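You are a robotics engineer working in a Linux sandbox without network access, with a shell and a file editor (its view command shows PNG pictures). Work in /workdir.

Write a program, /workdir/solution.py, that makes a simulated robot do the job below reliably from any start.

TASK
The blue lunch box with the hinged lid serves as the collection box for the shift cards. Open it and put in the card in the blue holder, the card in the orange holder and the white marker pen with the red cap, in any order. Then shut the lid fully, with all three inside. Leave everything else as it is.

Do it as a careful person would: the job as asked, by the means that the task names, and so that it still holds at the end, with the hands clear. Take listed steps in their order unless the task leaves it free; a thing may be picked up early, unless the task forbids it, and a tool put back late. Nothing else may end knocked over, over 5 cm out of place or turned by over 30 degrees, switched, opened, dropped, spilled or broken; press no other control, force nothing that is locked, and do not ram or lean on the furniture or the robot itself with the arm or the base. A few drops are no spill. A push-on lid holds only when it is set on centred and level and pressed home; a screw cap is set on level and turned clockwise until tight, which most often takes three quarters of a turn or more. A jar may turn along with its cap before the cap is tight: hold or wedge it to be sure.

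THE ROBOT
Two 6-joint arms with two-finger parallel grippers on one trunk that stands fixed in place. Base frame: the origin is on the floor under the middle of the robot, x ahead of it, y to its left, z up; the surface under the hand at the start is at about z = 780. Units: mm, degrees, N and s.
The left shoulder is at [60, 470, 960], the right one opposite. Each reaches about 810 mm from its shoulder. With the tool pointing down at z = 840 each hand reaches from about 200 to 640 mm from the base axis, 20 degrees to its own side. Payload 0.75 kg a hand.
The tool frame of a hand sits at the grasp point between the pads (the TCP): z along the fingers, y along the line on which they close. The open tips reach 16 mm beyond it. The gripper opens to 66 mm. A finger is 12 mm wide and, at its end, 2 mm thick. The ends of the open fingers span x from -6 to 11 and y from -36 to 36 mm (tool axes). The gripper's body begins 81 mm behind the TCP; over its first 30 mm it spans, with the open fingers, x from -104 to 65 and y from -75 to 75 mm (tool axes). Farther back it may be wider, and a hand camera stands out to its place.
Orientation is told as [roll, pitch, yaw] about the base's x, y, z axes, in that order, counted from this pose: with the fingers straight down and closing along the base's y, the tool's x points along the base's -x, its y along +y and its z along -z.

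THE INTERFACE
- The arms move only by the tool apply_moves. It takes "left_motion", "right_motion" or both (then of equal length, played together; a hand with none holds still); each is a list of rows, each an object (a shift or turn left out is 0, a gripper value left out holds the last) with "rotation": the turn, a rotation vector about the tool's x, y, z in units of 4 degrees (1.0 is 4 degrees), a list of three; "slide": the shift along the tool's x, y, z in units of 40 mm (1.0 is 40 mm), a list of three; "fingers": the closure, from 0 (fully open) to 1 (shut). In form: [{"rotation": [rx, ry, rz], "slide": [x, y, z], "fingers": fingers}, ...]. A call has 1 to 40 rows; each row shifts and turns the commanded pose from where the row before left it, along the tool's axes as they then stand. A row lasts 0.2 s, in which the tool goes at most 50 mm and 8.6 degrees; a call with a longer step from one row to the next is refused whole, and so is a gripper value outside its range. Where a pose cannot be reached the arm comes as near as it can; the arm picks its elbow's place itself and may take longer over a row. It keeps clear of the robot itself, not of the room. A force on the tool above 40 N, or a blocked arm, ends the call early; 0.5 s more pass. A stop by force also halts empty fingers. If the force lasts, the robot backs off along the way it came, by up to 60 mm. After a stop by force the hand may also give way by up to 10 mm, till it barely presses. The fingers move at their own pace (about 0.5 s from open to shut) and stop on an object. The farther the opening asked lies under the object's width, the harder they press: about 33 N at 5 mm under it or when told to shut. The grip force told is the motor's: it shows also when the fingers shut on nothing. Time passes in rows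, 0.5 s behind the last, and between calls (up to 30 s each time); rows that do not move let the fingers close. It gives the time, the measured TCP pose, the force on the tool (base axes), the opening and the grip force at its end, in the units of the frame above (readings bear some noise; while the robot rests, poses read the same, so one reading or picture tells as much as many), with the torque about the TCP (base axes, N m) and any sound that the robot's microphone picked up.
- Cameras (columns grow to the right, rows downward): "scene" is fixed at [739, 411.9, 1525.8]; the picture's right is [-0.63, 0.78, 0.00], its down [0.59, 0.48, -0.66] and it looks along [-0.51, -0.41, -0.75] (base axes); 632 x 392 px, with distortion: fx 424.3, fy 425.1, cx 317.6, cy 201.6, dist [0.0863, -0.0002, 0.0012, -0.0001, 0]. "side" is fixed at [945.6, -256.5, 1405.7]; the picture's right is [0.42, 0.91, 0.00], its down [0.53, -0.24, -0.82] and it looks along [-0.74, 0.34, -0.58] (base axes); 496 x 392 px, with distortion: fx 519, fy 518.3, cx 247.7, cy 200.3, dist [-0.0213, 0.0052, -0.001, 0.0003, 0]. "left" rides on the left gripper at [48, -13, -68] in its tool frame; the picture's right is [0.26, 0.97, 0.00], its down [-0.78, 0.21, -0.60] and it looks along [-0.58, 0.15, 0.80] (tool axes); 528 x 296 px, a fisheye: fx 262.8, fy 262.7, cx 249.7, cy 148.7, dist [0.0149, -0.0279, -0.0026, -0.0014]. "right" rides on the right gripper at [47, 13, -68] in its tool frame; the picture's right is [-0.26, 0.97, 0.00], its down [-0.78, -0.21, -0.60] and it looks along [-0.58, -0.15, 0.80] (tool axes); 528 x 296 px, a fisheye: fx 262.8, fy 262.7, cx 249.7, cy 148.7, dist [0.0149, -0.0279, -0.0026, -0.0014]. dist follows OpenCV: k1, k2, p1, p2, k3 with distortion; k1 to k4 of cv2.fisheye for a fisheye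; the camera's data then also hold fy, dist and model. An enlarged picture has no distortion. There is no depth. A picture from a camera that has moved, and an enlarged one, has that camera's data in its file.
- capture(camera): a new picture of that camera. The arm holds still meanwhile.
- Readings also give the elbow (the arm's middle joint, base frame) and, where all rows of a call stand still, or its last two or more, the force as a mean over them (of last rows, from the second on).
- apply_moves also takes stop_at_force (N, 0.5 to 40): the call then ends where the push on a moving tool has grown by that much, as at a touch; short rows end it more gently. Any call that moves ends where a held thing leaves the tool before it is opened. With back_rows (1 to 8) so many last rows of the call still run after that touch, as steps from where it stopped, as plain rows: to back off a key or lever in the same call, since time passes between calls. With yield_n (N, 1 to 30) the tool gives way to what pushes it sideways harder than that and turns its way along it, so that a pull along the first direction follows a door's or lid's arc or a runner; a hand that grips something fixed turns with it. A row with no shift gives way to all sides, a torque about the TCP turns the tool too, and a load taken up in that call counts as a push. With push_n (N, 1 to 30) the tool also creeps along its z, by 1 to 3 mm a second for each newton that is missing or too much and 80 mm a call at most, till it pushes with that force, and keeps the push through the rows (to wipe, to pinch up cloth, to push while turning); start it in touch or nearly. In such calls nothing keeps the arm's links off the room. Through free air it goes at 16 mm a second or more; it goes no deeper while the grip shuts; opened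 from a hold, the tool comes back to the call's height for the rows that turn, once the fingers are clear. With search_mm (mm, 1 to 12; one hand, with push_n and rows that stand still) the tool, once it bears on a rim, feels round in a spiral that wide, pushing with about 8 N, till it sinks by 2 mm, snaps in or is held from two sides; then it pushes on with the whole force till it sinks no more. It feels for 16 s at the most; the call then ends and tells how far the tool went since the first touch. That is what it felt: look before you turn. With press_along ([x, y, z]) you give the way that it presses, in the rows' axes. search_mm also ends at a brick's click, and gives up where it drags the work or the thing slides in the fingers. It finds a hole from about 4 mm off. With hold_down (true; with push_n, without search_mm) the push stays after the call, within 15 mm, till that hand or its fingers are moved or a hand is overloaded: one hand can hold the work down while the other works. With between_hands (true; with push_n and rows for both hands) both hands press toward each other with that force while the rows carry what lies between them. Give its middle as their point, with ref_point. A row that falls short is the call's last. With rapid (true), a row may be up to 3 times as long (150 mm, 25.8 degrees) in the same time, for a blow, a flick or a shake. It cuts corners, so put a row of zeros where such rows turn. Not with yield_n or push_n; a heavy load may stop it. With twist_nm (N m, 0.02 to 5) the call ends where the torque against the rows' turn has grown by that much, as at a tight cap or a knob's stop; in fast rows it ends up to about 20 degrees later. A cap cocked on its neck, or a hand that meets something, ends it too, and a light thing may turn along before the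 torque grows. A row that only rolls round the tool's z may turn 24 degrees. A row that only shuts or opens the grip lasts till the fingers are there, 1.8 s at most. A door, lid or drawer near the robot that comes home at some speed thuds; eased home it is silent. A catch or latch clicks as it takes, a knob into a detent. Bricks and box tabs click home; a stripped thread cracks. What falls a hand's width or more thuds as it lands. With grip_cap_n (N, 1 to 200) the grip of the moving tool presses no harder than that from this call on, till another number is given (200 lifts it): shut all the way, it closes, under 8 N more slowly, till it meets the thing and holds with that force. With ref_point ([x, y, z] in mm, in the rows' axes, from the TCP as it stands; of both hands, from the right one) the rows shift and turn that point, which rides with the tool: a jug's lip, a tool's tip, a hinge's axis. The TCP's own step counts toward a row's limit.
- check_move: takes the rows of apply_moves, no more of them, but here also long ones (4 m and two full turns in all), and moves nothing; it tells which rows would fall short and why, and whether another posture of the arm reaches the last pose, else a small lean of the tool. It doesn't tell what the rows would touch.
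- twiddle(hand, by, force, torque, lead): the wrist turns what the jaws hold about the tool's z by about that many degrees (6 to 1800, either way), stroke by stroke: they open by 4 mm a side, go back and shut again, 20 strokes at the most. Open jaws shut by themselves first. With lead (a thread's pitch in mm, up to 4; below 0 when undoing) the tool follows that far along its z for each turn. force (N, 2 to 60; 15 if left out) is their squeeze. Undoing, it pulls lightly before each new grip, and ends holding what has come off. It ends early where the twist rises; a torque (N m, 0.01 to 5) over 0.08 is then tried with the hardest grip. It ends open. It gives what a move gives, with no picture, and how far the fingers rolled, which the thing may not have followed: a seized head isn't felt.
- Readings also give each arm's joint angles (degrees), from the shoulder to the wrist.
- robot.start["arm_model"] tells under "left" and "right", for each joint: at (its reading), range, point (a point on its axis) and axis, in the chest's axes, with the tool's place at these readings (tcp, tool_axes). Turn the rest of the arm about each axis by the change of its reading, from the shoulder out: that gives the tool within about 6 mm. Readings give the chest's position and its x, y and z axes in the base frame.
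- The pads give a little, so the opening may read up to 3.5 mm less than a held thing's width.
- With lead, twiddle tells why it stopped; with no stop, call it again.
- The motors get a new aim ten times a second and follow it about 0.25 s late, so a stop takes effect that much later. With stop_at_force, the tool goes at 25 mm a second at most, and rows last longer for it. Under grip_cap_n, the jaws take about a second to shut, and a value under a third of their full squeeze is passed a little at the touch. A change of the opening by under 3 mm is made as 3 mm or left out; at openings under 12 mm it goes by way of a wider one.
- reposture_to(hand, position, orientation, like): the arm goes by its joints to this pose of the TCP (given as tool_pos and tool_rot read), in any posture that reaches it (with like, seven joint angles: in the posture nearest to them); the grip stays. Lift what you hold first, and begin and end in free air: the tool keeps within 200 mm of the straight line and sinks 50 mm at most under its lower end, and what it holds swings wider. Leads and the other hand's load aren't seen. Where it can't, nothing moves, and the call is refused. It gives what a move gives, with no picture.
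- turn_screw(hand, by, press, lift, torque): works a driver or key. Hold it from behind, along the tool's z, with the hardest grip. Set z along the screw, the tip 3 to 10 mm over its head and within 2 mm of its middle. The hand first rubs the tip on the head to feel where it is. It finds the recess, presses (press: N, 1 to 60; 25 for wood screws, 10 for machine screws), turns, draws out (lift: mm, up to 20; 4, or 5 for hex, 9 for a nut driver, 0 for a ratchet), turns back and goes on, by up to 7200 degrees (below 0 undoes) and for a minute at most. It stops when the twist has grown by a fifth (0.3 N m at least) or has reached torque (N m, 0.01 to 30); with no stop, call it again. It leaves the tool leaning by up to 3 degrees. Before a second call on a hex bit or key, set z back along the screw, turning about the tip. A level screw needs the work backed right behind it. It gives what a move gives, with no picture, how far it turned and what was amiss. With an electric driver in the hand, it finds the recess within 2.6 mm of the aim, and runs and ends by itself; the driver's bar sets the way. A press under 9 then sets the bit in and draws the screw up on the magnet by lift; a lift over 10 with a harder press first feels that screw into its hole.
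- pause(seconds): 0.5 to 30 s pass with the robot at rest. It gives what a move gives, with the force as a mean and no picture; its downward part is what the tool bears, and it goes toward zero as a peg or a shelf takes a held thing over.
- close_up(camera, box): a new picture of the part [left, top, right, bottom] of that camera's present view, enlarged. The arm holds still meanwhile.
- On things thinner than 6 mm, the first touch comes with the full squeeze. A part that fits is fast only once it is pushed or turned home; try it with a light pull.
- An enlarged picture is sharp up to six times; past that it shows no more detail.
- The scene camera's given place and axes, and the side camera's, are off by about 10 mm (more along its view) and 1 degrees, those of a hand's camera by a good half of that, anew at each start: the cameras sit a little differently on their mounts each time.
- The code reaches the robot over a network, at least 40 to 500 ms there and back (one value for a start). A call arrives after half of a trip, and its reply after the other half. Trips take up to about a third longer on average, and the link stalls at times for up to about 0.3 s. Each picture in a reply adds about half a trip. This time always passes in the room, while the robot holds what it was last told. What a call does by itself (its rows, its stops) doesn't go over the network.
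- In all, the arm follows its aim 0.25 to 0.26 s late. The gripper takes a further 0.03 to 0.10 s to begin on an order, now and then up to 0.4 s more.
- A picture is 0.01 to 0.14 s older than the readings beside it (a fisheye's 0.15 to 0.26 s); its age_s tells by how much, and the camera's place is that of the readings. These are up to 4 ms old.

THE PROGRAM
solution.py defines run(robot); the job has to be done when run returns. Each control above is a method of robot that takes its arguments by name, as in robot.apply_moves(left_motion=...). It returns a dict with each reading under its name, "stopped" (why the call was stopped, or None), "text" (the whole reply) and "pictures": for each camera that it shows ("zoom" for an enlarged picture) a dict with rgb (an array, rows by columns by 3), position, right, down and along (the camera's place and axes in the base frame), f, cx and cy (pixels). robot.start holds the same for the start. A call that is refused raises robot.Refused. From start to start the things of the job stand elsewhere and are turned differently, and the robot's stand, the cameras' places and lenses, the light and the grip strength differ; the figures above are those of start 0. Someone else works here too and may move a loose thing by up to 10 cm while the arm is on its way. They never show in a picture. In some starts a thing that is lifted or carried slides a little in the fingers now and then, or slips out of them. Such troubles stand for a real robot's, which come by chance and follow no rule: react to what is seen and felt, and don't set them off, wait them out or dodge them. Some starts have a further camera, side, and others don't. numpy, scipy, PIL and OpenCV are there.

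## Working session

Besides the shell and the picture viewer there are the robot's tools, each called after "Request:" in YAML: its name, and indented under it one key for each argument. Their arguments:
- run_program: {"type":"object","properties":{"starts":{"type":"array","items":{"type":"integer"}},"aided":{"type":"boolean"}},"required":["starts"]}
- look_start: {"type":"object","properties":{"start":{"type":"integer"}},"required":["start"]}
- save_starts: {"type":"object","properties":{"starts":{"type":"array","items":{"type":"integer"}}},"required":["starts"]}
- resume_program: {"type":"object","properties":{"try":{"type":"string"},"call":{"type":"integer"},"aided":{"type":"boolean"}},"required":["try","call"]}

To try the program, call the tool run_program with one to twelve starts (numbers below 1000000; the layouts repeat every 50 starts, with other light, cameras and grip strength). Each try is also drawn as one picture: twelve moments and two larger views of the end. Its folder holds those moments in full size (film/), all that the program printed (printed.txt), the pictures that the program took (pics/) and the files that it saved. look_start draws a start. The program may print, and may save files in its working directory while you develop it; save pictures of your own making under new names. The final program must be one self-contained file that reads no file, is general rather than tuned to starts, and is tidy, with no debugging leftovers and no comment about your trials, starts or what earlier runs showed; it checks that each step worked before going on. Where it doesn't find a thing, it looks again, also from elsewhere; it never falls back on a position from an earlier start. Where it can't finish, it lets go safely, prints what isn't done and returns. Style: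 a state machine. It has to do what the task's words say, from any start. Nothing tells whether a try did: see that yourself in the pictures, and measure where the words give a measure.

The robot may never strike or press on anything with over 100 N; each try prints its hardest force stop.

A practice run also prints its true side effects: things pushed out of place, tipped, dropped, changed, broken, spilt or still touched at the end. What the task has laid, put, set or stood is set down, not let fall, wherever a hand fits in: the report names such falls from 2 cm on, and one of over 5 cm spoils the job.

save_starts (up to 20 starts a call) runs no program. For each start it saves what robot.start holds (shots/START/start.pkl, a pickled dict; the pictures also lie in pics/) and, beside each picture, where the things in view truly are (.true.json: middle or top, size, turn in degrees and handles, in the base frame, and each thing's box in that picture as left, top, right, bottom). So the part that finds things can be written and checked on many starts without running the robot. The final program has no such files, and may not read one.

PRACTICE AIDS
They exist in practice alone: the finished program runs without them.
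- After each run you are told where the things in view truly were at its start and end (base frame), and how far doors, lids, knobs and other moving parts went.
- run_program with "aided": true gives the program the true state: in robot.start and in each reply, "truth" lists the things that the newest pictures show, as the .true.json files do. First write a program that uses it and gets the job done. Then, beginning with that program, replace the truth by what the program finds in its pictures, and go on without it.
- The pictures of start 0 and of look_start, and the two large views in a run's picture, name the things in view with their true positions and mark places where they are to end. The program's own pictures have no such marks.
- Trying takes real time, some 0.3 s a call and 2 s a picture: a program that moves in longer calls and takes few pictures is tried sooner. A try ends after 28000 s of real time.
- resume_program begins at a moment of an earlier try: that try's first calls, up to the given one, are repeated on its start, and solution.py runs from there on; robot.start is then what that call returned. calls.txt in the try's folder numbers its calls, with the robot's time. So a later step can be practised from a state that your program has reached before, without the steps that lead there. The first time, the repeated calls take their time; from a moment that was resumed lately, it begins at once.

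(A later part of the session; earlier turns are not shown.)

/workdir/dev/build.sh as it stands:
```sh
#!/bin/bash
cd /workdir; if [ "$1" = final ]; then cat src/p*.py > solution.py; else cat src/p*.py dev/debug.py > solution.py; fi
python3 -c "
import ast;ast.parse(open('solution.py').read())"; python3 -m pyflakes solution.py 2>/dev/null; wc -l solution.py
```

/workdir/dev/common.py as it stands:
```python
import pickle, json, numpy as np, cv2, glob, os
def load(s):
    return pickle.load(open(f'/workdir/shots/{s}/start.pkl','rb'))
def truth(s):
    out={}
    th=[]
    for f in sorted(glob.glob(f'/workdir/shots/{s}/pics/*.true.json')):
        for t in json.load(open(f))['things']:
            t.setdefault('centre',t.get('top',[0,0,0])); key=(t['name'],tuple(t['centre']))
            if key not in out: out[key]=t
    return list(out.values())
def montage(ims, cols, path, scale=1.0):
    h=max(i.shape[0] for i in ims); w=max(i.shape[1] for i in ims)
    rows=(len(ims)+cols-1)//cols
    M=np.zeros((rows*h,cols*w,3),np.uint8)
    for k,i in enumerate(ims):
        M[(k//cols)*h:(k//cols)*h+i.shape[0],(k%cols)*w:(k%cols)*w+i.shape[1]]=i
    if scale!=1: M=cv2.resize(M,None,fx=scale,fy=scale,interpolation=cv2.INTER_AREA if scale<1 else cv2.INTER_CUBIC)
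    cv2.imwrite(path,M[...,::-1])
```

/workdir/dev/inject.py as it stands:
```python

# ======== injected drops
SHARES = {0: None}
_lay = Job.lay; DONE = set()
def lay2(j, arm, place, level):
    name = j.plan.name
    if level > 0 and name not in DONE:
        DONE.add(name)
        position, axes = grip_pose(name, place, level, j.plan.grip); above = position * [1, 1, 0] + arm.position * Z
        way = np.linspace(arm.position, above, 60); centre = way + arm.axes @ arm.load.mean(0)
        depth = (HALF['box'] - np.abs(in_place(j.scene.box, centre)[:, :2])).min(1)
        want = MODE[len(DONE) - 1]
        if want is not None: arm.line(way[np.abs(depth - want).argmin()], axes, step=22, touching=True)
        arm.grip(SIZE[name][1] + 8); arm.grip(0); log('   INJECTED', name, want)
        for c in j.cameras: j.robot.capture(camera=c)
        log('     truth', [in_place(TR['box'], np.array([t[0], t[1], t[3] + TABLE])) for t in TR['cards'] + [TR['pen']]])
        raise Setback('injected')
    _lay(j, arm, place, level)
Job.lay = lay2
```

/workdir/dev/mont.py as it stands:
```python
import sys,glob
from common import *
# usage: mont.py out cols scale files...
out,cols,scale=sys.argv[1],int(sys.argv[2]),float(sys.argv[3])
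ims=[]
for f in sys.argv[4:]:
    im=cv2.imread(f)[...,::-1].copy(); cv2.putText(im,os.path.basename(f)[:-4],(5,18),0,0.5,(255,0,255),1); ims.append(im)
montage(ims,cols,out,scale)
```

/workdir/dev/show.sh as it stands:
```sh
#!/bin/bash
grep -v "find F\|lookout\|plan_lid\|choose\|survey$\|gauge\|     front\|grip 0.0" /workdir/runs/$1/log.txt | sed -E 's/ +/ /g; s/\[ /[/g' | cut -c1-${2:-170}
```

Request:
run_program:
  starts: [85,64,72]
  aided: true

```text
start 85: the program ran to its end; ended at 598 s after 239 calls; force stops 1, the hardest at 40 N; side effects: none; picture: runs/028_start85/film.png
truly, at the start (base frame, mm): second lunch box lid middle [395.0, -9.0, 847.0], turned to -0.0 degrees (shut 0.0, open 105.0); shift card holder middle [450.0, 168.0, 783.0], turned 68.0 degrees; shift card holder middle [385.0, -182.0, 783.0], turned -133.0 degrees; marker pen middle [248.0, -8.0, 789.0], turned -57.0 degrees; height gauge plunger middle [600.0, -210.0, 1004.0], slid to -0.0 (shut 0.0, open 60.0); height gauge set key middle [600.0, -181.0, 977.0], slid to -0.0 (shut 0.0, open 5.0); lunch box middle [398.0, -9.0, 801.0], turned -91.0 degrees; steel hob knob middle [299.0, -292.0, 792.0], turned 176.0 degrees; steel hob knob middle [351.0, -291.0, 792.0], turned -180.0 degrees; steel hob knob middle [398.0, -292.0, 792.0], turned -177.0 degrees; 20 mm gauge block middle [465.0, -250.0, 790.0], turned -176.0 degrees; drilled valve casting middle [518.0, -38.0, 792.0], turned -180.0 degrees; drilled valve casting middle [593.0, -39.0, 792.0], turned -180.0 degrees; cotton rag middle [438.0, -452.0, 781.0], its own corners [[571.0, -363.0, 781.0], [315.0, -359.0, 782.0], [307.0, -531.0, 781.0], [564.0, -536.0, 781.0]], 100% lying open
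truly, at the end (base frame, mm): second lunch box lid middle [400.0, -8.0, 847.0], turned to -0.0 degrees (shut 0.0, open 105.0); shift card holder middle [393.0, 13.0, 787.0], turned 0.0 degrees; lunch box top [402.0, -8.0, 784.0], turned -90.0 degrees; shift card holder middle [393.0, -61.0, 787.0], turned -90.0 degrees; marker pen middle [387.0, 14.0, 798.0], turned -90.0 degrees; steel hob knob middle [299.0, -292.0, 792.0], turned 176.0 degrees; steel hob knob middle [351.0, -291.0, 792.0], turned -180.0 degrees; steel hob knob middle [398.0, -292.0, 792.0], turned -177.0 degrees; 20 mm gauge block middle [465.0, -250.0, 790.0], turned -176.0 degrees; cotton rag middle [438.0, -452.0, 781.0], its own corners [[571.0, -363.0, 781.0], [315.0, -359.0, 782.0], [307.0, -531.0, 781.0], [564.0, -536.0, 781.0]], 100% lying open; height gauge plunger middle [600.0, -210.0, 1004.0], slid to -0.0 (shut 0.0, open 60.0); height gauge set key middle [600.0, -181.0, 977.0], slid to -0.0 (shut 0.0, open 5.0); lunch box middle [402.0, -8.0, 801.0], turned -90.0 degrees
truly, parts that move: second lunch box lid turns from 0 (shut) to 105 (open) degrees: -0 at the start, -0 to 105 on the way, -0 at the end; height gauge plunger slides from 0 (shut) to 60 (open) mm: -0 at the start, -0 to -0 on the way, -0 at the end; height gauge set key slides from 0 (shut) to 5 (open) mm: -0 at the start, -0 to -0 on the way, -0 at the end; main bench right drawer slides from 0 (shut) to 320 (open) mm: 0 at the start, 0 to 0 on the way, 0 at the end
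Setback in stow: injected
Setback in pick: the left arm stopped: stopped in row 1 (left hand): the force on the tool passed its limit at 40 N (the readings are from after the stop); the commanded pose is now the measured one
Setback in stow: injected
Setback in stow: injected
Done: both cards and the pen are in the shut box.
{'open_lid': 1, 'aim': 5, 'pick': 5, 'stow': 5, 'recover': 4, 'clear_rim': 3, 'drag': 1, 'shut_lid': 1} {'blue card': 0, 'orange card': 0, 'pen': 0} 560s

start 64: the program ran to its end; ended at 1002 s after 363 calls; force stops 0; side effects: none; picture: runs/028_start64/film.png
truly, at the start (base frame, mm): second lunch box lid middle [474.0, 16.0, 847.0], turned to -0.0 degrees (shut 0.0, open 105.0); shift card holder middle [650.0, 153.0, 783.0], turned -63.0 degrees; shift card holder middle [460.0, -174.0, 783.0], turned 76.0 degrees; marker pen middle [320.0, -121.0, 789.0], turned -6.0 degrees; height gauge set key middle [600.0, -231.0, 977.0], slid to -0.0 (shut 0.0, open 5.0); height gauge plunger middle [600.0, -260.0, 1004.0], slid to -0.0 (shut 0.0, open 60.0); steel hob knob middle [299.0, -342.0, 792.0], turned 176.0 degrees; steel hob knob middle [351.0, -341.0, 792.0], turned -180.0 degrees; steel hob knob middle [398.0, -342.0, 792.0], turned -177.0 degrees; 20 mm gauge block middle [465.0, -300.0, 790.0], turned -176.0 degrees; lunch box middle [477.0, 16.0, 801.0], turned -87.0 degrees; drilled valve casting middle [643.0, -88.0, 792.0], turned 180.0 degrees
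truly, at the end (base frame, mm): second lunch box lid middle [485.0, 19.0, 847.0], turned to -0.0 degrees (shut 0.0, open 105.0); lunch box top [488.0, 19.0, 784.0], turned -79.0 degrees; shift card holder middle [482.0, -13.0, 791.0], turned 57.0 degrees; marker pen middle [439.0, 24.0, 798.0], turned -84.0 degrees; steel hob knob middle [299.0, -342.0, 792.0], turned 176.0 degrees; steel hob knob middle [351.0, -341.0, 792.0], turned -180.0 degrees; steel hob knob middle [398.0, -342.0, 792.0], turned -177.0 degrees; 20 mm gauge block middle [465.0, -300.0, 790.0], turned -176.0 degrees; height gauge plunger middle [600.0, -260.0, 1004.0], slid to -0.0 (shut 0.0, open 60.0); height gauge set key middle [600.0, -231.0, 977.0], slid to -0.0 (shut 0.0, open 5.0)
truly, parts that move: second lunch box lid turns from 0 (shut) to 105 (open) degrees: -0 at the start, -0 to 105 on the way, -0 at the end; height gauge set key slides from 0 (shut) to 5 (open) mm: -0 at the start, -0 to -0 on the way, -0 at the end; height gauge plunger slides from 0 (shut) to 60 (open) mm: -0 at the start, -0 to -0 on the way, -0 at the end; main bench right drawer slides from 0 (shut) to 320 (open) mm: 0 at the start, 0 to 0 on the way, 0 at the end
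Setback in stow: injected
Setback in stow: injected
Setback in stow: injected
Done: both cards and the pen are in the shut box.
{'open_lid': 2, 'aim': 6, 'pick': 6, 'stow': 6, 'recover': 3, 'clear_rim': 3, 'search': 1, 'make_room': 2, 'shut_lid': 2, 'drag': 2} {'blue card': 0, 'orange card': 0, 'pen': 1} 900s

start 72: the program ran to its end; ended at 735 s after 296 calls; force stops 0; side effects: none; picture: runs/028_start72/film.png
truly, at the start (base frame, mm): second lunch box lid middle [487.0, 51.0, 847.0], turned to -0.0 degrees (shut 0.0, open 105.0); shift card holder middle [473.0, 218.0, 783.0], turned 163.0 degrees; shift card holder middle [346.0, -98.0, 783.0], turned -137.0 degrees; marker pen middle [321.0, 34.0, 789.0], turned 107.0 degrees; lunch box middle [490.0, 51.0, 801.0], turned -90.0 degrees; steel hob knob middle [349.0, -292.0, 792.0], turned 176.0 degrees; steel hob knob middle [401.0, -291.0, 792.0], turned -180.0 degrees; steel hob knob middle [448.0, -292.0, 792.0], turned -177.0 degrees; height gauge set key middle [650.0, -181.0, 977.0], slid to -0.0 (shut 0.0, open 5.0); height gauge plunger middle [650.0, -210.0, 1004.0], slid to -0.0 (shut 0.0, open 60.0); 20 mm gauge block middle [515.0, -250.0, 790.0], turned -176.0 degrees; drilled valve casting middle [607.0, 2.0, 792.0], turned 180.0 degrees
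truly, at the end (base frame, mm): second lunch box lid middle [498.0, 50.0, 847.0], turned to -0.0 degrees (shut 0.0, open 105.0); shift card holder middle [492.0, 70.0, 787.0], turned 180.0 degrees; lunch box top [500.0, 50.0, 784.0], turned -90.0 degrees; shift card holder middle [501.0, 72.0, 793.0], turned 0.0 degrees; marker pen middle [473.0, 49.0, 805.0], turned 90.0 degrees; steel hob knob middle [349.0, -292.0, 792.0], turned 176.0 degrees; steel hob knob middle [401.0, -291.0, 792.0], turned -180.0 degrees; steel hob knob middle [448.0, -292.0, 792.0], turned -177.0 degrees; 20 mm gauge block middle [515.0, -250.0, 790.0], turned -176.0 degrees
truly, parts that move: second lunch box lid turns from 0 (shut) to 105 (open) degrees: -0 at the start, -0 to 105 on the way, -0 at the end; height gauge set key slides from 0 (shut) to 5 (open) mm: -0 at the start, -0 to -0 on the way, -0 at the end; height gauge plunger slides from 0 (shut) to 60 (open) mm: -0 at the start, -0 to -0 on the way, -0 at the end; main bench right drawer slides from 0 (shut) to 320 (open) mm: 0 at the start, 0 to 0 on the way, 0 at the end
Setback in stow: injected
Setback in stow: injected
Setback in stow: injected
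Done: both cards and the pen are in the shut box.
{'pick': 7, 'set_down': 1, 'open_lid': 1, 'aim': 6, 'stow': 6, 'recover': 3, 'clear_rim': 3, 'drag': 1, 'shut_lid': 1} {'blue card': 0, 'orange card': 0, 'pen': 0} 668s
```

```bash
cd /workdir && dev/show.sh 028_start85 150 | grep -v "sight\|inside\|transport\|GATE\|find H" | sed -n '8,42p'; echo; for r in 028_start64 028_start72; do echo == $r; dev/show.sh $r 150 | grep  "^\[\|rim cover\|retreat\|truth\|played" | cut -c1-130 | head -60; done
```

```text
 = open 105.0 box [404. -5.3 180. ] [-3. 5.7 -0. ] home [390.3 -4.5 -1.2] front 0.76 {'b': [446.0, 174.0, 67.0], 'o': [378.0, -178.0, 47.0], 'p': [246
[33 100s] aim
[37 112s] pick blue card left 0.2 [10. -22. 0.] True
 line left off [0.9 -0.5 4.5] F [3.4, -3.3, 14.0] w 66.0
 line left off [1. -0.5 2.5] F [8.4, -8.3, 14.8] w 66.0
 touched: lift 0.1
 grip 0 52.9
 line left off [0.4 -0.1 -1.1] F [2.8, -2.0, -9.6] w 52.9
[49 135s] stow blue card left 0.4 [10. -22. 0.] True
 line left off [-0.6 1.7 -0.6] F [-11.2, 13.5, 1.5] w 52.9
 INJECTED blue card -8
 truth [array([21., -130., 3.]), array([22., 171., 3.]), array([159., -3., 9.])]
 EXC Setback('injected')
[59 157s] recover
 line left off [0.5 -0.1 -0.2] F [0.8, 0.0, -8.9] w 16.0
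[62 161s] clear_rim
 rim cover None sup 0.65
 = open 105.0 box [403.5 -5.4 179.8] [-3.5 5.6 -0.2] home [390.3 -4.5 -1.2] front 0.76 {'o': [378.0, -178.0, 47.0], 'p': [246.0, -2.0, 301.0], 'b': [3
[69 187s] drag blue card left 0.2 
 line left off [1.9 -0.4 6.3] F [2.0, -1.7, 17.7] w 0.0
 line left off [2.2 -0.7 7.1] F [1.6, -0.5, 15.7] w 0.0
 touched: lift 1.2
 line left off [2.3 -3.1 7.7] F [10.8, -11.3, -1.4] w 0.0
 line left off [1.7 -0.2 0.4] F [0.3, -1.4, -9.6] w 0.0
 played blue card reached [2.3 -3.1 7.7] lid 105.0 box [407. -11. -180.]
 = open 105.0 box [403.3 -5.4 179.5] [-3.7 5.6 -0.5] home [390.3 -4.5 -1.2] front 0.76 {'o': [378.0, -178.0, 47.0], 'p': [246.0, -2.0, 302.0], 'b': [3
[83 224s] aim
[87 237s] pick blue card left 0.0 [10. 0. 0.] True
 line left off [0.3 -0.3 4.9] F [-1.3, 1.7, 16.4] w 66.0
 line left off [0.3 -0.3 2.5] F [-1.3, -2.1, 15.1] w 66.0
 touched: lift 0.2
 call 98 STOPPED stopped in row 1 (left hand): the force on the tool passed its limit at 40 N (the readings are from after the stop); the commanded po
 EXC Setback('the left arm stopped: stopped in row 1 (left hand): the force on the tool passed its limit at 40 N (the readings are from after the stop
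[98 256s] recover
 grip 0 52.9

== 028_start64
[0 1s] find_box
[16 47s] open_lid
 played box reached [0.1 -1. 2.2] lid 105.0 box [504.7 12.8 -172.5]
[32 98s] aim
[36 109s] pick blue card left 1.5 [-30. -22. 0.] True
[51 134s] stow blue card left 1.4 [-30. -22. 0.] True
 truth [array([1.4, -163.8, 3. ]), array([68.6, 179.4, 3. ]), array([200.6, 108.6, 9. ])]
[62 163s] recover
[65 165s] clear_rim
 rim cover None sup 0.75
[73 189s] aim
[77 201s] pick blue card left 1.3 [-20. 22. 0.] True
[89 222s] stow blue card left 1.9 [-20. 22. 0.] True
[104 259s] aim
[108 268s] pick orange card right 0.7 [-30. 0. 0.] True
[120 288s] stow orange card right 0.6 [-30. 0. 0.] True
 truth [array([11.2, -46.2, 7. ]), array([78.7, 119.9, 25. ]), array([199.4, 110.3, 9. ])]
[129 305s] recover
[133 308s] clear_rim
 rim cover None sup 0.77
[144 342s] aim
[148 353s] pick orange card right 0.6 [-30. 0. 0.] True
[163 378s] stow orange card right 1.0 [-20. 0. 0.] True
[180 422s] aim
[184 431s] pick pen right 0.5 [-30. 0. 0.] True
[197 453s] stow pen right 0.5 [-30. 0. 0.] True
 truth [array([11.2, -47. , 7. ]), array([12. , 29.7, 11. ]), array([82.4, 6.6, 10. ])]
[206 474s] recover
[210 479s] clear_rim
 rim cover None sup 0.74
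[221 517s] search
[235 568s] make_room
[235 568s] shut_lid
 played box reached [1.3 -0.4 7.3] lid -0.0 box [507.7 21.1 -172. ]
[249 620s] make_room
 retreat [46.2 19.1 0. ] point [61.1 18.3 64.6]
[249 620s] drag box left 0.3 
 played box reached [-1.5 -3.7 7.4] lid -0.0 box [558.7 37.5 -173.1]
[269 672s] open_lid
 played box reached [-1.2 1.3 3.7] lid 105.0 box [579.7 39.4 -171.4]
[287 728s] aim
[291 740s] pick pen left 0.5 [-30. 0. 10.] True
[306 766s] stow pen left 0.6 [-30. 0. 10.] True
[323 805s] shut_lid
 played box reached [-2.4 0.4 -4.3] lid -0.0 box [576.7 37.4 -171.4]
[341 854s] drag box left 0.3 
 played box reached [4.8 3.1 6.2] lid -0.0 box [488.4 19.5 -169. ]
[361 899s] finish
== 028_start72
[0 1s] find_box
[16 49s] pick orange card right 0.5 [0. 0. 0.] False
[30 77s] set_down orange card right 0.5 [0. 0. 0.] False
[37 101s] open_lid
 played box reached [1. -0.4 0.6] lid 105.0 box [500. 50. -180.]
[54 149s] aim
[57 160s] pick blue card left 0.1 [-20. 0. 0.] True
[69 180s] stow blue card left 0.1 [-20. 0. 0.] True
 truth [array([-9., -132., 3.]), array([172., 170., 3.]), array([179., 16., 9.])]
[79 200s] recover
[82 202s] clear_rim
 rim cover None sup 0.80
[90 227s] drag blue card left 0.3 
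 played blue card reached [4.9 -4.5 6.8] lid 105.0 box [500. 50. -180.]
[106 268s] aim
[110 280s] pick blue card left 0.1 [20. 0. 0.] True
[123 299s] stow blue card left 0.1 [20. 0. 0.] True
[139 338s] aim
[143 347s] pick orange card left 0.3 [-30. 0. 0.] True
[155 366s] stow orange card left 0.3 [-30. 0. 0.] True
 truth [array([8., -20., 7.]), array([116., 13., 3.]), array([179., 16., 9.])]
[164 385s] recover
[167 388s] clear_rim
 rim cover None sup 0.81
[175 409s] aim
[179 419s] pick orange card left 0.1 [20. 0. 0.] True
[191 440s] stow orange card left 0.2 [20. 0. 0.] True
[206 475s] aim
[209 484s] pick pen left 0.2 [-15. 0. 0.] True
[224 508s] stow pen left 0.2 [-15. 0. 0.] True
 truth [array([7.8, -20.8, 7. ]), array([-1.2, -22.7, 13. ]), array([124. , -0.9, 9. ])]
[234 529s] recover
[237 532s] clear_rim
 rim cover None sup 0.76
[245 554s] aim
[249 567s] pick pen left 0.2 [15. 0. 0.] True
[264 590s] stow pen left 0.2 [15. 0. 0.] True
[279 627s] shut_lid
 played box reached [1.5 3. -0.6] lid -0.0 box [500. 49.3 -179.4]
[294 666s] finish
```

```bash
cd /workdir && grep -n -A14 "^\[87 " runs/028_start85/log.txt | cut -c1-220; sed -n '94,102p' runs/028_start85/calls.txt | cut -c1-260; grep -l STOPPED runs/*/log.txt
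```

```text
124:[87 237s] pick blue card left 0.0 [10.  0.  0.] True
125-     lookout left 0.3 [ 0. 20. 90.]
126-     find H blue card 35 (sc 0.74 sup 0.98, ([387.5, 159.5,   1.4]), err, ([-0.5,  2.5, -0.6]), x, ([ 0.9,  0.1, -0.9]))
127-     find H blue card back 35 (sc 0.29 sup 0.99, ([387.7, 158.3,   1.3]), err, ([-0.3,  1.3, -0.7]), x, ([ 0.3, -0. , -1.3]))
128-    sight blue card twist [ 0.9 -0.5  1.8] lift 0.7
129-     lookout left 0.2 [20.  0. 45.]
130-     find H blue card 35 (sc 0.67 sup 0.99, ([387. , 158.9,   1.4]), err, ([-1. ,  1.9, -0.6]), x, ([-0.5,  1. , -0.6]))
131-     find H blue card back 35 (sc 0.32 sup 1.00, ([387.9, 159. ,   1.4]), err, ([-0.1,  2. , -0.6]), x, ([-0.3,  0.2,  0.1]))
132-    sight blue card twist [ 0.4 -1.5  1.7] lift 0.1
133-     line left off [ 0.3 -0.3  4.9] F [-1.3, 1.7, 16.4] w 66.0
134-     line left off [ 0.3 -0.3  2.5] F [-1.3, -2.1, 15.1] w 66.0
135-    touched: lift 0.2
136-   call 98 STOPPED stopped in row 1 (left hand): the force on the tool passed its limit at 40 N (the readings are from after the stop); the commanded pose is now the measured one
137-   EXC Setback('the left arm stopped: stopped in row 1 (left hand): the force on the tool passed its limit at 40 N (the readings are from after the stop); the commanded pose is now the measured one')
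138-[98 256s] recover
94 264.3 s apply_moves
95 266.1 s apply_moves
96 268.1 s apply_moves
97 269.4 s apply_moves
98 270.5 s apply_moves
99 271.8 s pause
100 273.5 s apply_moves
101 274.6 s reposture_to
102 276.8 s apply_moves
runs/018_start18/log.txt
runs/019_start26/log.txt
runs/020_start20/log.txt
runs/020_start3/log.txt
runs/020_start4/log.txt
runs/020_start6/log.txt
runs/022_start3/log.txt
runs/022_start8/log.txt
runs/025_start31/log.txt
runs/025_start36/log.txt
runs/026_start65/log.txt
runs/028_start85/log.txt
```

```bash
cd /workdir && for r in $(grep -l STOPPED runs/*/log.txt); do echo "== $r"; grep -B3 "STOPPED" $r | cut -c1-170; done 2>&1 | head -70; sed -n '138,150p' runs/028_start85/log.txt | cut -c1-200
```

```text
== runs/018_start18/log.txt
     lookout right 0.5 [  0. -80.  80.]
     find H open 40 (sc 0.23 sup 0.64, ([432. ,  46.6,  16.2]), err, ([-7.9,  3.6,  2.3]), x, ([-2.8,  2.7, -1. ]))
    sight box err [-1.1  4.5 -0.7] twist [-1.7 -2.6  4.3] lift 4.3 mount 1.00
   call 102 STOPPED stopped in row 11 (right hand): the held thing left the tool; the commanded pose is now the measured one
--
     find H pen 40 (sc 0.67 sup 0.83, ([600.9, 208.2, 211. ]), err, ([ 0.9,  0.2, -2. ]), x, ([-0.2,  0.2, -0.7]))
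    sight pen err [ 0.9  0.2 -2. ] twist [ 1.5 -0.1  2.4] lift 3.9 mount 1.00
     line left off [ 1.4 -1.5  8.7] F [3.0, -3.1, 14.7] w 35.6
   call 193 STOPPED stopped in row 1 (left hand): the force on the tool passed its limit at 40 N (the readings are from after the stop); the commanded pose is now the mea
== runs/019_start26/log.txt
     line right off [-0.9 -1.7 -0.6] F [15.7, 13.3, -7.1] w 35.0
    touched: lift -0.4
     grip 0 17.7
   call 138 STOPPED stopped in row 8 (right hand): the held thing left the tool; the commanded pose is now the measured one
--
[163 384s] stow pen right 0.3 [15. 15. 10.] None
     lookout right 1.2 [ -20. -100.  110.]
    sight box (sup 0.78, err, ([ 3.8,  1.9, -0.2]), dev, ([4.2, 0.6, 0.3, 0.3, 1.9, 1.1])) twist [-1.8 -0.2 -0.1] lift -1.2
   call 168 STOPPED stopped in row 14 (right hand): the held thing left the tool; the commanded pose is now the measured one
== runs/020_start20/log.txt
     line left off [-2.6  1.9  5.4] F [-16.3, 15.2, 24.6] w 37.5
     line left off [-2.8  2.2  1.5] F [-14.5, 13.7, 14.6] w 36.6
    touched: lift 1.0
   call 206 STOPPED stopped in row 1 (left hand): the force on the tool passed its limit at 40 N (the readings are from after the stop); the commanded pose is now the mea
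== runs/020_start3/log.txt
     line left off [ 0.1 -0.3  0.1] F [-4.2, 1.4, -9.2] w 52.8
[49 163s] stow blue card left 0.6 [-30.   0.   0.] None
   call 50 ['heard: thud, thud'] lid 105.0
   call 50 STOPPED stopped in row 26 (left hand): the held thing left the tool; the commanded pose is now the measured one
== runs/020_start4/log.txt
     line left off [-0.1 -0.7  2.6] F [-11.8, 2.3, 9.4] w 65.3
    touched: lift 0.1
     grip 0 52.8
   call 88 STOPPED stopped in row 6 (left hand): the held thing left the tool; the commanded pose is now the measured one
--
     line left off [-0.9 -0.4  1.3] F [-3.0, 1.6, -9.2] w 52.8
[115 406s] stow blue card left 0.0 [0. 0. 0.] None
    box_has_moved False
   call 119 STOPPED stopped in row 9 (left hand): the held thing left the tool; the commanded pose is now the measured one
== runs/020_start6/log.txt
     grip 0 52.8
     line left off [-0.5 -1.5 -0.7] F [0.3, 1.3, -9.3] w 52.8
[44 147s] stow blue card left 0.2 [0. 0. 0.] None
   call 45 STOPPED stopped in row 32 (left hand): the held thing left the tool; the commanded pose is now the measured one
--
     line left off [ 0.5 -0.1  2.7] F [-10.9, 8.7, 4.5] w 66.0
    touched: lift -0.7
     grip 0 52.8
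   call 70 STOPPED stopped in row 7 (left hand): the held thing left the tool; the commanded pose is now the measured one
--
     grip 0 52.8
     line right off [ 0.8 -1.2 -0.7] F [-0.9, -1.3, -8.9] w 52.8
[127 370s] stow orange card right 0.4 [20.  0.  0.] None
   call 128 STOPPED stopped in row 30 (right hand): the held thing left the tool; the commanded pose is now the measured one
--
     line right off [-0.8  0.9  4.5] F [-10.9, -20.2, 7.5] w 34.4
    touched: lift -4.9
     grip 0 18.0
   call 219 STOPPED stopped in row 7 (right hand): the held thing left the tool; the commanded pose is now the measured one
== runs/022_start3/log.txt
     line left off [1.4 0.6 4.8] F [-7.6, 2.0, 17.4] w 65.9
     line left off [1.5 0.7 2.5] F [-14.3, 8.4, 12.7] w 65.9
    touched: lift -0.6
   call 45 STOPPED stopped in row 1 (left hand): the force on the tool passed its limit at 40 N (the readings are from after the stop); the commanded pose is now the meas
== runs/022_start8/log.txt
     line right off [1.8 0.9 2.5] F [-2.3, -12.7, 6.2] w 65.7
    touched: lift 1.5
     grip 0 52.8
   call 78 STOPPED stopped in row 8 (right hand): the held thing left the tool; the commanded pose is now the measured one
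[98 256s] recover
     grip 0 52.9
     line left off [ 1.1 -1.3 -1.3] F [0.3, 0.4, -10.2] w 52.9
[102 262s] stow blue card left 0.4 [10.  0.  0.] True
     transport 1.2 of 1.2 len 24 spin -3
    GATE moved False true-believed [-0.3 -1.3 -0.9] underside 53.0 pick lift 0.1 box lift 1.6 box off [-1.1  0.8 -0.5]
     line left off [-0.3 -0.9 -0.7] F [0.5, -1.3, 6.9] w 52.9
     line left off [ 0.9 -0.6 -1.3] F [-0.5, -0.2, -7.9] w 65.9
     lookout left 0.1 [20. 20.  5.]
     inside 0.74 [397.3  12.6   0. ] [0.3 2.6 0. ]
[112 282s] survey
     find F632 shut 260 (sc 0.69 sup 0.49, ([415.3, -10.8, 182.1]), err, ([8.3, 0.2, 2.1]), x, ([0., 0., 0.]))
     find F496 shut 260 (sc 0.54 sup 0.61, ([411.2,   6.1, 179.4]), err, ([ 4.2, 17.1, -0.6]), x, ([-0.,  0.,  0.]))
```

```bash
cd /workdir && dev/build.sh && cat dev/inject.py >> solution.py; echo "MODE = [2, 12, 8]" >> solution.py
```

```text
2044 solution.py
```

Request:
run_program:
  starts: [50,51,55,69]
  aided: true

```text
start 50: the program ran to its end; ended at 517 s after 221 calls; force stops 0; side effects: shift card holder was let fall 3 cm into its place; marker pen was let fall 3 cm into its place; picture: runs/029_start50/film.png
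truly, at the start (base frame, mm): second lunch box lid middle [524.0, 66.0, 847.0], turned to -0.0 degrees (shut 0.0, open 105.0); shift card holder middle [343.0, 211.0, 783.0], turned -168.0 degrees; shift card holder middle [367.0, -190.0, 783.0], turned -82.0 degrees; marker pen middle [287.0, -99.0, 789.0], turned -80.0 degrees; lunch box middle [527.0, 66.0, 801.0], turned -90.0 degrees; steel hob knob middle [349.0, -292.0, 792.0], turned 176.0 degrees; steel hob knob middle [401.0, -291.0, 792.0], turned -180.0 degrees; height gauge plunger middle [650.0, -210.0, 1004.0], slid to -0.0 (shut 0.0, open 60.0); steel hob knob middle [448.0, -292.0, 792.0], turned -177.0 degrees; height gauge set key middle [650.0, -181.0, 977.0], slid to -0.0 (shut 0.0, open 5.0); 20 mm gauge block middle [515.0, -250.0, 790.0], turned -176.0 degrees
truly, at the end (base frame, mm): second lunch box lid middle [529.0, 64.0, 847.0], turned to -0.0 degrees (shut 0.0, open 105.0); shift card holder middle [526.0, 89.0, 787.0], turned 164.0 degrees; lunch box top [532.0, 64.0, 784.0], turned -88.0 degrees; shift card holder middle [521.0, 86.0, 793.0], turned -19.0 degrees; marker pen middle [530.0, 57.0, 803.0], turned -103.0 degrees; steel hob knob middle [349.0, -292.0, 792.0], turned 176.0 degrees; steel hob knob middle [401.0, -291.0, 792.0], turned -180.0 degrees; steel hob knob middle [448.0, -292.0, 792.0], turned -177.0 degrees; 20 mm gauge block middle [515.0, -250.0, 790.0], turned -176.0 degrees
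truly, parts that move: second lunch box lid turns from 0 (shut) to 105 (open) degrees: -0 at the start, -0 to 105 on the way, -0 at the end; height gauge plunger slides from 0 (shut) to 60 (open) mm: -0 at the start, -0 to -0 on the way, -0 at the end; height gauge set key slides from 0 (shut) to 5 (open) mm: -0 at the start, -0 to -0 on the way, -0 at the end; main bench right drawer slides from 0 (shut) to 320 (open) mm: 0 at the start, 0 to 0 on the way, 0 at the end
Setback in stow: injected
Setback in stow: injected
Setback in stow: injected
Done: both cards and the pen are in the shut box.
{'pick': 5, 'set_down': 1, 'open_lid': 1, 'aim': 4, 'stow': 4, 'recover': 3, 'clear_rim': 3, 'shut_lid': 1} {'blue card': 0, 'orange card': 0, 'pen': 0} 520s

start 51: the program ran to its end; ended at 454 s after 171 calls; force stops 0; side effects: none; picture: runs/029_start51/film.png
truly, at the start (base frame, mm): second lunch box lid middle [389.0, 32.0, 847.0], turned to -0.0 degrees (shut 0.0, open 105.0); shift card holder middle [527.0, 213.0, 783.0], turned 50.0 degrees; shift card holder middle [367.0, -153.0, 783.0], turned -159.0 degrees; marker pen middle [223.0, 29.0, 789.0], turned 88.0 degrees; lunch box middle [392.0, 32.0, 801.0], turned -89.0 degrees; height gauge set key middle [600.0, -181.0, 977.0], slid to -0.0 (shut 0.0, open 5.0); steel hob knob middle [299.0, -292.0, 792.0], turned 176.0 degrees; height gauge plunger middle [600.0, -210.0, 1004.0], slid to -0.0 (shut 0.0, open 60.0); steel hob knob middle [351.0, -291.0, 792.0], turned -180.0 degrees; steel hob knob middle [398.0, -292.0, 792.0], turned -177.0 degrees; 20 mm gauge block middle [465.0, -250.0, 790.0], turned -176.0 degrees; drilled valve casting middle [557.0, -6.0, 792.0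], turned 180.0 degrees; main bench right drawer middle [520.0, 164.0, 666.0], slid to 0.0 (shut 0.0, open 320.0)
truly, at the end (base frame, mm): second lunch box lid middle [401.0, 35.0, 847.0], turned to -0.0 degrees (shut 0.0, open 105.0); shift card holder middle [405.0, 98.0, 787.0], turned -173.0 degrees; shift card holder middle [418.0, -13.0, 787.0], turned -176.0 degrees; marker pen middle [352.0, 36.0, 794.0], turned 90.0 degrees; steel hob knob middle [299.0, -292.0, 792.0], turned 176.0 degrees; steel hob knob middle [351.0, -291.0, 792.0], turned -180.0 degrees; steel hob knob middle [398.0, -292.0, 792.0], turned -177.0 degrees; 20 mm gauge block middle [465.0, -250.0, 790.0], turned -176.0 degrees; lunch box middle [404.0, 35.0, 801.0], turned -90.0 degrees; cotton rag middle [437.0, -452.0, 781.0], its own corners [[571.0, -364.0, 781.0], [314.0, -359.0, 782.0], [307.0, -531.0, 781.0], [563.0, -536.0, 781.0]], 100% lying open; height gauge plunger middle [600.0, -210.0, 1004.0], slid to -0.0 (shut 0.0, open 60.0); height gauge set key middle [600.0, -181.0, 977.0], slid to -0.0 (shut 0.0, open 5.0)
truly, parts that move: second lunch box lid turns from 0 (shut) to 105 (open) degrees: -0 at the start, -0 to 105 on the way, -0 at the end; height gauge set key slides from 0 (shut) to 5 (open) mm: -0 at the start, -0 to -0 on the way, -0 at the end; height gauge plunger slides from 0 (shut) to 60 (open) mm: -0 at the start, -0 to -0 on the way, -0 at the end; main bench right drawer slides from 0 (shut) to 320 (open) mm: 0 at the start, 0 to 0 on the way, 0 at the end
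Setback in stow: injected
Setback in stow: injected
Setback in stow: injected
Setback in recover: the left arm stopped: stopped in row 2 (left hand): the held thing left the tool; the commanded pose is now the measured one
Done: both cards and the pen are in the shut box.
{'open_lid': 1, 'aim': 3, 'pick': 3, 'stow': 3, 'recover': 4, 'clear_rim': 3, 'shut_lid': 1} {'blue card': 0, 'orange card': 0, 'pen': 0} 480s

start 55: the program ran to its end; ended at 607 s after 231 calls; force stops 0; side effects: none; picture: runs/029_start55/film.png
truly, at the start (base frame, mm): second lunch box lid middle [363.0, 5.0, 847.0], turned to -0.0 degrees (shut 0.0, open 105.0); shift card holder middle [425.0, 184.0, 783.0], turned 107.0 degrees; shift card holder middle [339.0, -174.0, 783.0], turned -123.0 degrees; marker pen middle [247.0, -39.0, 789.0], turned -86.0 degrees; lunch box middle [360.0, 5.0, 801.0], turned 82.0 degrees; steel hob knob middle [299.0, -292.0, 792.0], turned 176.0 degrees; steel hob knob middle [351.0, -291.0, 792.0], turned -180.0 degrees; height gauge set key middle [600.0, -181.0, 977.0], slid to -0.0 (shut 0.0, open 5.0); height gauge plunger middle [600.0, -210.0, 1004.0], slid to -0.0 (shut 0.0, open 60.0); steel hob knob middle [398.0, -292.0, 792.0], turned -177.0 degrees; 20 mm gauge block middle [465.0, -250.0, 790.0], turned -176.0 degrees; drilled valve casting middle [499.0, -38.0, 792.0], turned -180.0 degrees; drilled valve casting middle [574.0, -39.0, 792.0], turned -180.0 degrees
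truly, at the end (base frame, mm): second lunch box lid middle [352.0, -2.0, 857.0], turned to 8.1 degrees (shut 0.0, open 105.0); shift card holder middle [361.0, 61.0, 787.0], turned 174.0 degrees; shift card holder middle [344.0, -66.0, 787.0], turned 176.0 degrees; marker pen middle [420.0, 49.0, 833.0], turned -71.0 degrees; steel hob knob middle [299.0, -292.0, 792.0], turned 176.0 degrees; steel hob knob middle [351.0, -291.0, 792.0], turned -180.0 degrees; steel hob knob middle [398.0, -292.0, 792.0], turned -177.0 degrees; 20 mm gauge block middle [465.0, -250.0, 790.0], turned -176.0 degrees; lunch box middle [353.0, -2.0, 801.0], turned 82.0 degrees; cotton rag middle [438.0, -452.0, 781.0], its own corners [[571.0, -363.0, 781.0], [315.0, -359.0, 782.0], [307.0, -531.0, 781.0], [564.0, -536.0, 781.0]], 100% lying open; height gauge plunger middle [600.0, -210.0, 1004.0], slid to -0.0 (shut 0.0, open 60.0); height gauge set key middle [600.0, -181.0, 977.0], slid to -0.0 (shut 0.0, open 5.0)
truly, parts that move: second lunch box lid turns from 0 (shut) to 105 (open) degrees: -0 at the start, -0 to 105 on the way, 8.1 at the end; height gauge set key slides from 0 (shut) to 5 (open) mm: -0 at the start, -0 to -0 on the way, -0 at the end; height gauge plunger slides from 0 (shut) to 60 (open) mm: -0 at the start, -0 to -0 on the way, -0 at the end; main bench right drawer slides from 0 (shut) to 320 (open) mm: 0 at the start, 0 to 0 on the way, 0 at the end
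Setback in stow: injected
Setback in stow: injected
Setback in stow: injected
Done: both cards and the pen are in the shut box.
{'pick': 4, 'set_down': 1, 'open_lid': 1, 'aim': 3, 'stow': 3, 'recover': 3, 'clear_rim': 3, 'shut_lid': 1, 'press_lid': 2} {'blue card': 0, 'orange card': 0, 'pen': 0} 656s

start 69: the program ran to its end; ended at 965 s after 359 calls; force stops 0; side effects: marker pen was let fall 3 cm into its place; picture: runs/029_start69/film.png
truly, at the start (base frame, mm): second lunch box lid middle [479.0, -11.0, 847.0], turned to -0.0 degrees (shut 0.0, open 105.0); shift card holder middle [563.0, 196.0, 783.0], turned -47.0 degrees; shift card holder middle [443.0, -191.0, 783.0], turned -158.0 degrees; marker pen middle [337.0, -138.0, 789.0], turned -104.0 degrees; height gauge set key middle [600.0, -231.0, 977.0], slid to -0.0 (shut 0.0, open 5.0); height gauge plunger middle [600.0, -260.0, 1004.0], slid to -0.0 (shut 0.0, open 60.0); lunch box middle [482.0, -11.0, 801.0], turned -88.0 degrees; steel hob knob middle [299.0, -342.0, 792.0], turned 176.0 degrees; steel hob knob middle [351.0, -341.0, 792.0], turned -180.0 degrees; steel hob knob middle [398.0, -342.0, 792.0], turned -177.0 degrees; 20 mm gauge block middle [465.0, -300.0, 790.0], turned -176.0 degrees
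truly, at the end (base frame, mm): second lunch box lid middle [477.0, -6.0, 847.0], turned to -0.0 degrees (shut 0.0, open 105.0); shift card holder middle [485.0, 27.0, 787.0], turned -48.0 degrees; marker pen middle [448.0, 2.0, 799.0], turned -110.0 degrees; steel hob knob middle [299.0, -342.0, 792.0], turned 176.0 degrees; steel hob knob middle [351.0, -341.0, 792.0], turned -180.0 degrees; steel hob knob middle [398.0, -342.0, 792.0], turned -177.0 degrees; 20 mm gauge block middle [465.0, -300.0, 790.0], turned -176.0 degrees; height gauge plunger middle [600.0, -260.0, 1004.0], slid to -0.0 (shut 0.0, open 60.0); height gauge set key middle [600.0, -231.0, 977.0], slid to -0.0 (shut 0.0, open 5.0)
truly, parts that move: second lunch box lid turns from 0 (shut) to 105 (open) degrees: -0 at the start, -0 to 105 on the way, -0 at the end; height gauge set key slides from 0 (shut) to 5 (open) mm: -0 at the start, -0 to -0 on the way, -0 at the end; height gauge plunger slides from 0 (shut) to 60 (open) mm: -0 at the start, -0 to -0 on the way, -0 at the end; main bench right drawer slides from 0 (shut) to 320 (open) mm: 0 at the start, 0 to 0 on the way, 0 at the end
Setback in stow: injected
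Setback in stow: injected
Setback in clear_rim: the box has been moved
Setback in stow: injected
Not done: the orange card is not in the box.
{'open_lid': 2, 'aim': 4, 'pick': 4, 'stow': 4, 'recover': 4, 'clear_rim': 4, 'search': 4, 'make_room': 2, 'shut_lid': 2, 'drag': 1} {'blue card': 0, 'orange card': 4, 'pen': 0} 885s
```

```bash
cd /workdir && for r in 029_start55 029_start69 029_start51; do echo == $r; dev/show.sh $r 150 | grep  "^\[\|rim cover\|retreat\|truth\|played\|inside\|GATE moved True\|heard" | grep -v "aim$\|pick\|open_lid" | cut -c1-130 | head -52; done; ls runs/029_start55/pics | tail -32 | tr '\n' ' '
```

```text
== 029_start55
[0 1s] find_box
[32 84s] set_down pen left 8.9 [-15. 0. 20.] False
 played box reached [1.1 0.9 -1. ] lid 105.0 box [347.3 6.1 -8. ]
[73 234s] stow blue card left 0.1 [0. 0. 0.] True
 truth [array([-0. , 62.5, 7. ]), array([17. , -179.4, 3. ]), array([136.3, 183.8, 9. ])]
[84 258s] recover
[87 261s] clear_rim
 rim cover None sup 0.92
 inside 0.82 [352.6 62.1 172.5] [-3.4 -5.9 -1.5]
[117 357s] stow orange card right 0.1 [0. 0. 0.] True
 truth [array([-0. , 62.5, 7. ]), array([0.9, -65.6, 7. ]), array([136.3, 183.8, 9. ])]
[126 380s] recover
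[130 384s] clear_rim
 rim cover None sup 0.88
 inside 0.27 [337.6 -66.9 0. ] [-1.4 -7.9 4. ]
 inside 0.18 [337.6 -54.9 0. ] [-1.4 4.1 4. ]
 inside 0.44 [340.6 -54.9 172.5] [1.6 4.1 -3.5]
[156 446s] stow pen left 0.1 [15. 0. 0.] True
 truth [array([-0.2, 63.5, 7. ]), array([0.8, -64.6, 7. ]), array([58.8, 60.8, 53. ])]
[166 465s] recover
[169 468s] clear_rim
 rim cover None sup 0.89
 inside 0.38 [376.1 53.2 337.5] [-36.9 -3.8 48.5]
 inside 0.78 [391.1 35.2 292.5] [-21.9 -21.8 3.5]
[179 505s] shut_lid
 played box reached [-0.8 4.7 6.7] lid 8.2 box [347.3 6.8 -7.5]
[194 562s] press_lid
 played box reached [3.2 -3.9 17.1] lid 8.2 box [349.3 2.1 -8. ]
[211 606s] press_lid
 played box reached [3.6 -3.8 18.9] lid 8.1 box [353.3 -1.9 -8. ]
[229 653s] finish
== 029_start69
[0 1s] find_box
 played box reached [-2. -1.7 1.1] lid 105.0 box [491. -12.6 -177.1]
[50 145s] stow blue card left 0.4 [-20. 0. 0.] True
 truth [array([3.4, -151.9, 3. ]), array([56.9, 175.8, 3. ]), array([160.1, 117.6, 9. ])]
[59 168s] recover
[62 170s] clear_rim
 rim cover None sup 0.75
[90 245s] stow blue card left 0.4 [-20. 0. 0.] True
 inside 0.79 [488.6 12.5 135. ] [-1.4 0.5 -3. ]
[121 317s] stow orange card right 0.2 [20. 0. 0.] True
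 truth [array([-1., -29., 7.]), array([57. , 84.3, 46. ]), array([162.1, 110. , 9. ])]
[131 338s] recover
[135 340s] clear_rim
 rim cover [47.4 82.5 43. ] sup 0.58
 played box reached [0.1 0.3 2.1] lid 105.0 box [471. -34.2 177.7]
[151 372s] clear_rim
 rim cover [46.6 81.5 43. ] sup 0.61
 GATE moved True
[161 398s] recover
 inside 0.18 [413.6 -94. 15. ] [-26.4 1. 0. ]
 inside 0.20 [407.6 -88. 30. ] [-32.4 7. 15. ]
 inside 0.20 [437.6 -58. 105. ] [-2.4 37. -90. ]
 inside 0.26 [434.6 -73. 165. ] [-5.4 22. -30. ]
[169 414s] search
 inside 0.40 [494.6 -106. 105. ] [54.6 -11. -90. ]
 inside 0.35 [485.6 -106. 105. ] [45.6 -11. -90. ]
 inside 0.38 [494.6 -91. 37.5] [54.6 4. 22.5]
 inside 0.35 [479.6 -103. 105. ] [39.6 -8. -90. ]
 inside 0.18 [413.6 -94.1 15. ] [-26.4 0.9 0. ]
 inside 0.20 [407.6 -88.1 30. ] [-32.4 6.9 15. ]
 inside 0.20 [437.6 -58.1 105. ] [-2.4 36.9 -90. ]
 inside 0.26 [434.6 -73.1 165. ] [-5.4 21.9 -30. ]
[179 443s] make_room
[179 443s] shut_lid
 call 191 ['heard: click'] lid -0.0
 played box reached [0.5 0.4 3.8] lid -0.0 box [470. -35.9 178.3]
[194 492s] make_room
 retreat [0. 50. 0.] point [26.6 64.9 57.1]
[194 492s] drag box left 0.2 
 played box reached [-1.2 -4.5 7.9] lid -0.0 box [470. -2.2 177.7]
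[213 530s] search
[221 554s] search
[251 631s] search
 played box reached [0.7 -2.8 1.2] lid 105.0 box [482. -4.9 178.3]
[318 796s] stow pen right 0.4 [15. 0. 10.] True
 truth [array([-4., -33., 7.]), array([-4.5, 49. , 7. ]), array([31.2, -6.9, 19. ])]
[329 817s] recover
[333 820s] clear_rim
 rim cover None sup 0.69
 inside 0.02 [566.9 7.5 277.5] [115.9 4.5 28.5]
 inside 0.74 [449.9 4.5 247.5] [-1.1 1.5 -1.5]
[341 840s] shut_lid
== 029_start51
[0 1s] find_box
 played box reached [-0.4 1.4 2.8] lid 105.0 box [405. 34.3 -179.4]
[51 177s] stow blue card left 0.3 [10. 0. 0.] True
 truth [array([-0.6, -62.7, 7. ]), array([39.9, 186.9, 3. ]), array([135.9, 84.9, 10. ])]
[61 211s] recover
[64 215s] clear_rim
 rim cover None sup 0.71
 inside 0.81 [394.3 84.9 7.5] [-10.7 -12.1 0.5]
[89 292s] stow orange card right 0.1 [10. 0. 0.] True
 truth [array([-0.6, -62.7, 7. ]), array([-13.5, 48.4, 7. ]), array([135.9, 84.9, 10. ])]
[98 314s] recover
[102 319s] clear_rim
 rim cover None sup 0.64
 inside 0.31 [409.3 -17.2 0. ] [-9.7 -3.2 -5. ]
 inside 0.17 [409.3 -23.2 0. ] [-9.7 -9.2 -5. ]
 inside 0.46 [415.3 -20.2 0. ] [-3.7 -6.2 -5. ]
[131 388s] stow pen left 0.1 [0. 0. -10.] True
 truth [array([-0.6, -62.7, 7. ]), array([-14.5, 48.4, 7. ]), array([68. , -0.4, 53. ])]
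[141 409s] recover
[144 412s] recover
[148 415s] clear_rim
 rim cover None sup 0.73
 inside 0.49 [344.1 36.9 90. ] [-8.9 2.9 0. ]
[155 434s] shut_lid
 call 166 ['heard: click'] lid -0.0
 played box reached [1.7 -0.2 1.1] lid -0.0 box [404. 35. -180.]
[169 478s] finish
209_side.json 209_side.png 213_right.json 213_right.png 215_scene.json 215_scene.png 216_side.json 216_side.png 224_scene.json 224_scene.png 225_side.json 225_side.png 229_left.json 229_left.png 232_scene.json 232_scene.png 233_side.json 233_side.png 241_scene.json 241_scene.png 242_side.json 242_side.png 246_left.json 246_left.png 249_scene.json 249_scene.png 250_side.json 250_side.png 259_scene.json 259_scene.png 260_side.json 260_side.png 
```

```bash
cd /workdir && ls runs/029_start55/pics | grep png | tr '\n' ' '; echo; ls runs/029_start69/pics | grep png | sed -n '30,50p' | tr '\n' ' '; grep -n -A4 "^\[169" runs/029_start55/log.txt
```

```text
000_left.png 000_right.png 000_scene.png 000_side.png 007_scene.png 008_side.png 009_zoom.png 010_zoom.png 015_right.png 019_scene.png 020_side.png 024_left.png 028_left.png 052_scene.png 053_side.png 058_right.png 062_scene.png 063_side.png 072_scene.png 073_side.png 078_left.png 082_left.png 085_left.png 098_scene.png 099_side.png 103_scene.png 104_side.png 115_right.png 119_scene.png 120_side.png 125_right.png 126_scene.png 127_side.png 131_right.png 135_right.png 146_scene.png 147_side.png 151_scene.png 152_side.png 159_right.png 163_scene.png 164_side.png 168_left.png 172_left.png 175_left.png 189_scene.png 190_side.png 194_scene.png 195_side.png 205_right.png 208_scene.png 209_side.png 213_right.png 215_scene.png 216_side.png 224_scene.png 225_side.png 229_left.png 232_scene.png 233_side.png 241_scene.png 242_side.png 246_left.png 249_scene.png 250_side.png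 259_scene.png 260_side.png 
114_scene.png 115_side.png 122_left.png 125_scene.png 126_side.png 131_right.png 135_right.png 139_right.png 150_scene.png 151_side.png 155_scene.png 156_side.png 165_right.png 168_right.png 171_scene.png 172_side.png 181_right.png 185_right.png 187_scene.png 188_side.png 195_scene.png 196:[169 468s] clear_rim
197-     lookout left 1.0 [ 20. 100. 180.]
198-     lookout right 0.8 [-20. -40. 180.]
199-     rim cover None sup 0.89
200-[175 489s] survey
```

```bash
cd /workdir && python3 dev/mont.py tmp/m.png 2 1.5 runs/029_start55/pics/205_right.png runs/029_start69/pics/165_right.png runs/029_start69/pics/181_right.png runs/029_start69/pics/187_scene.png
```

```text
(no output)
```

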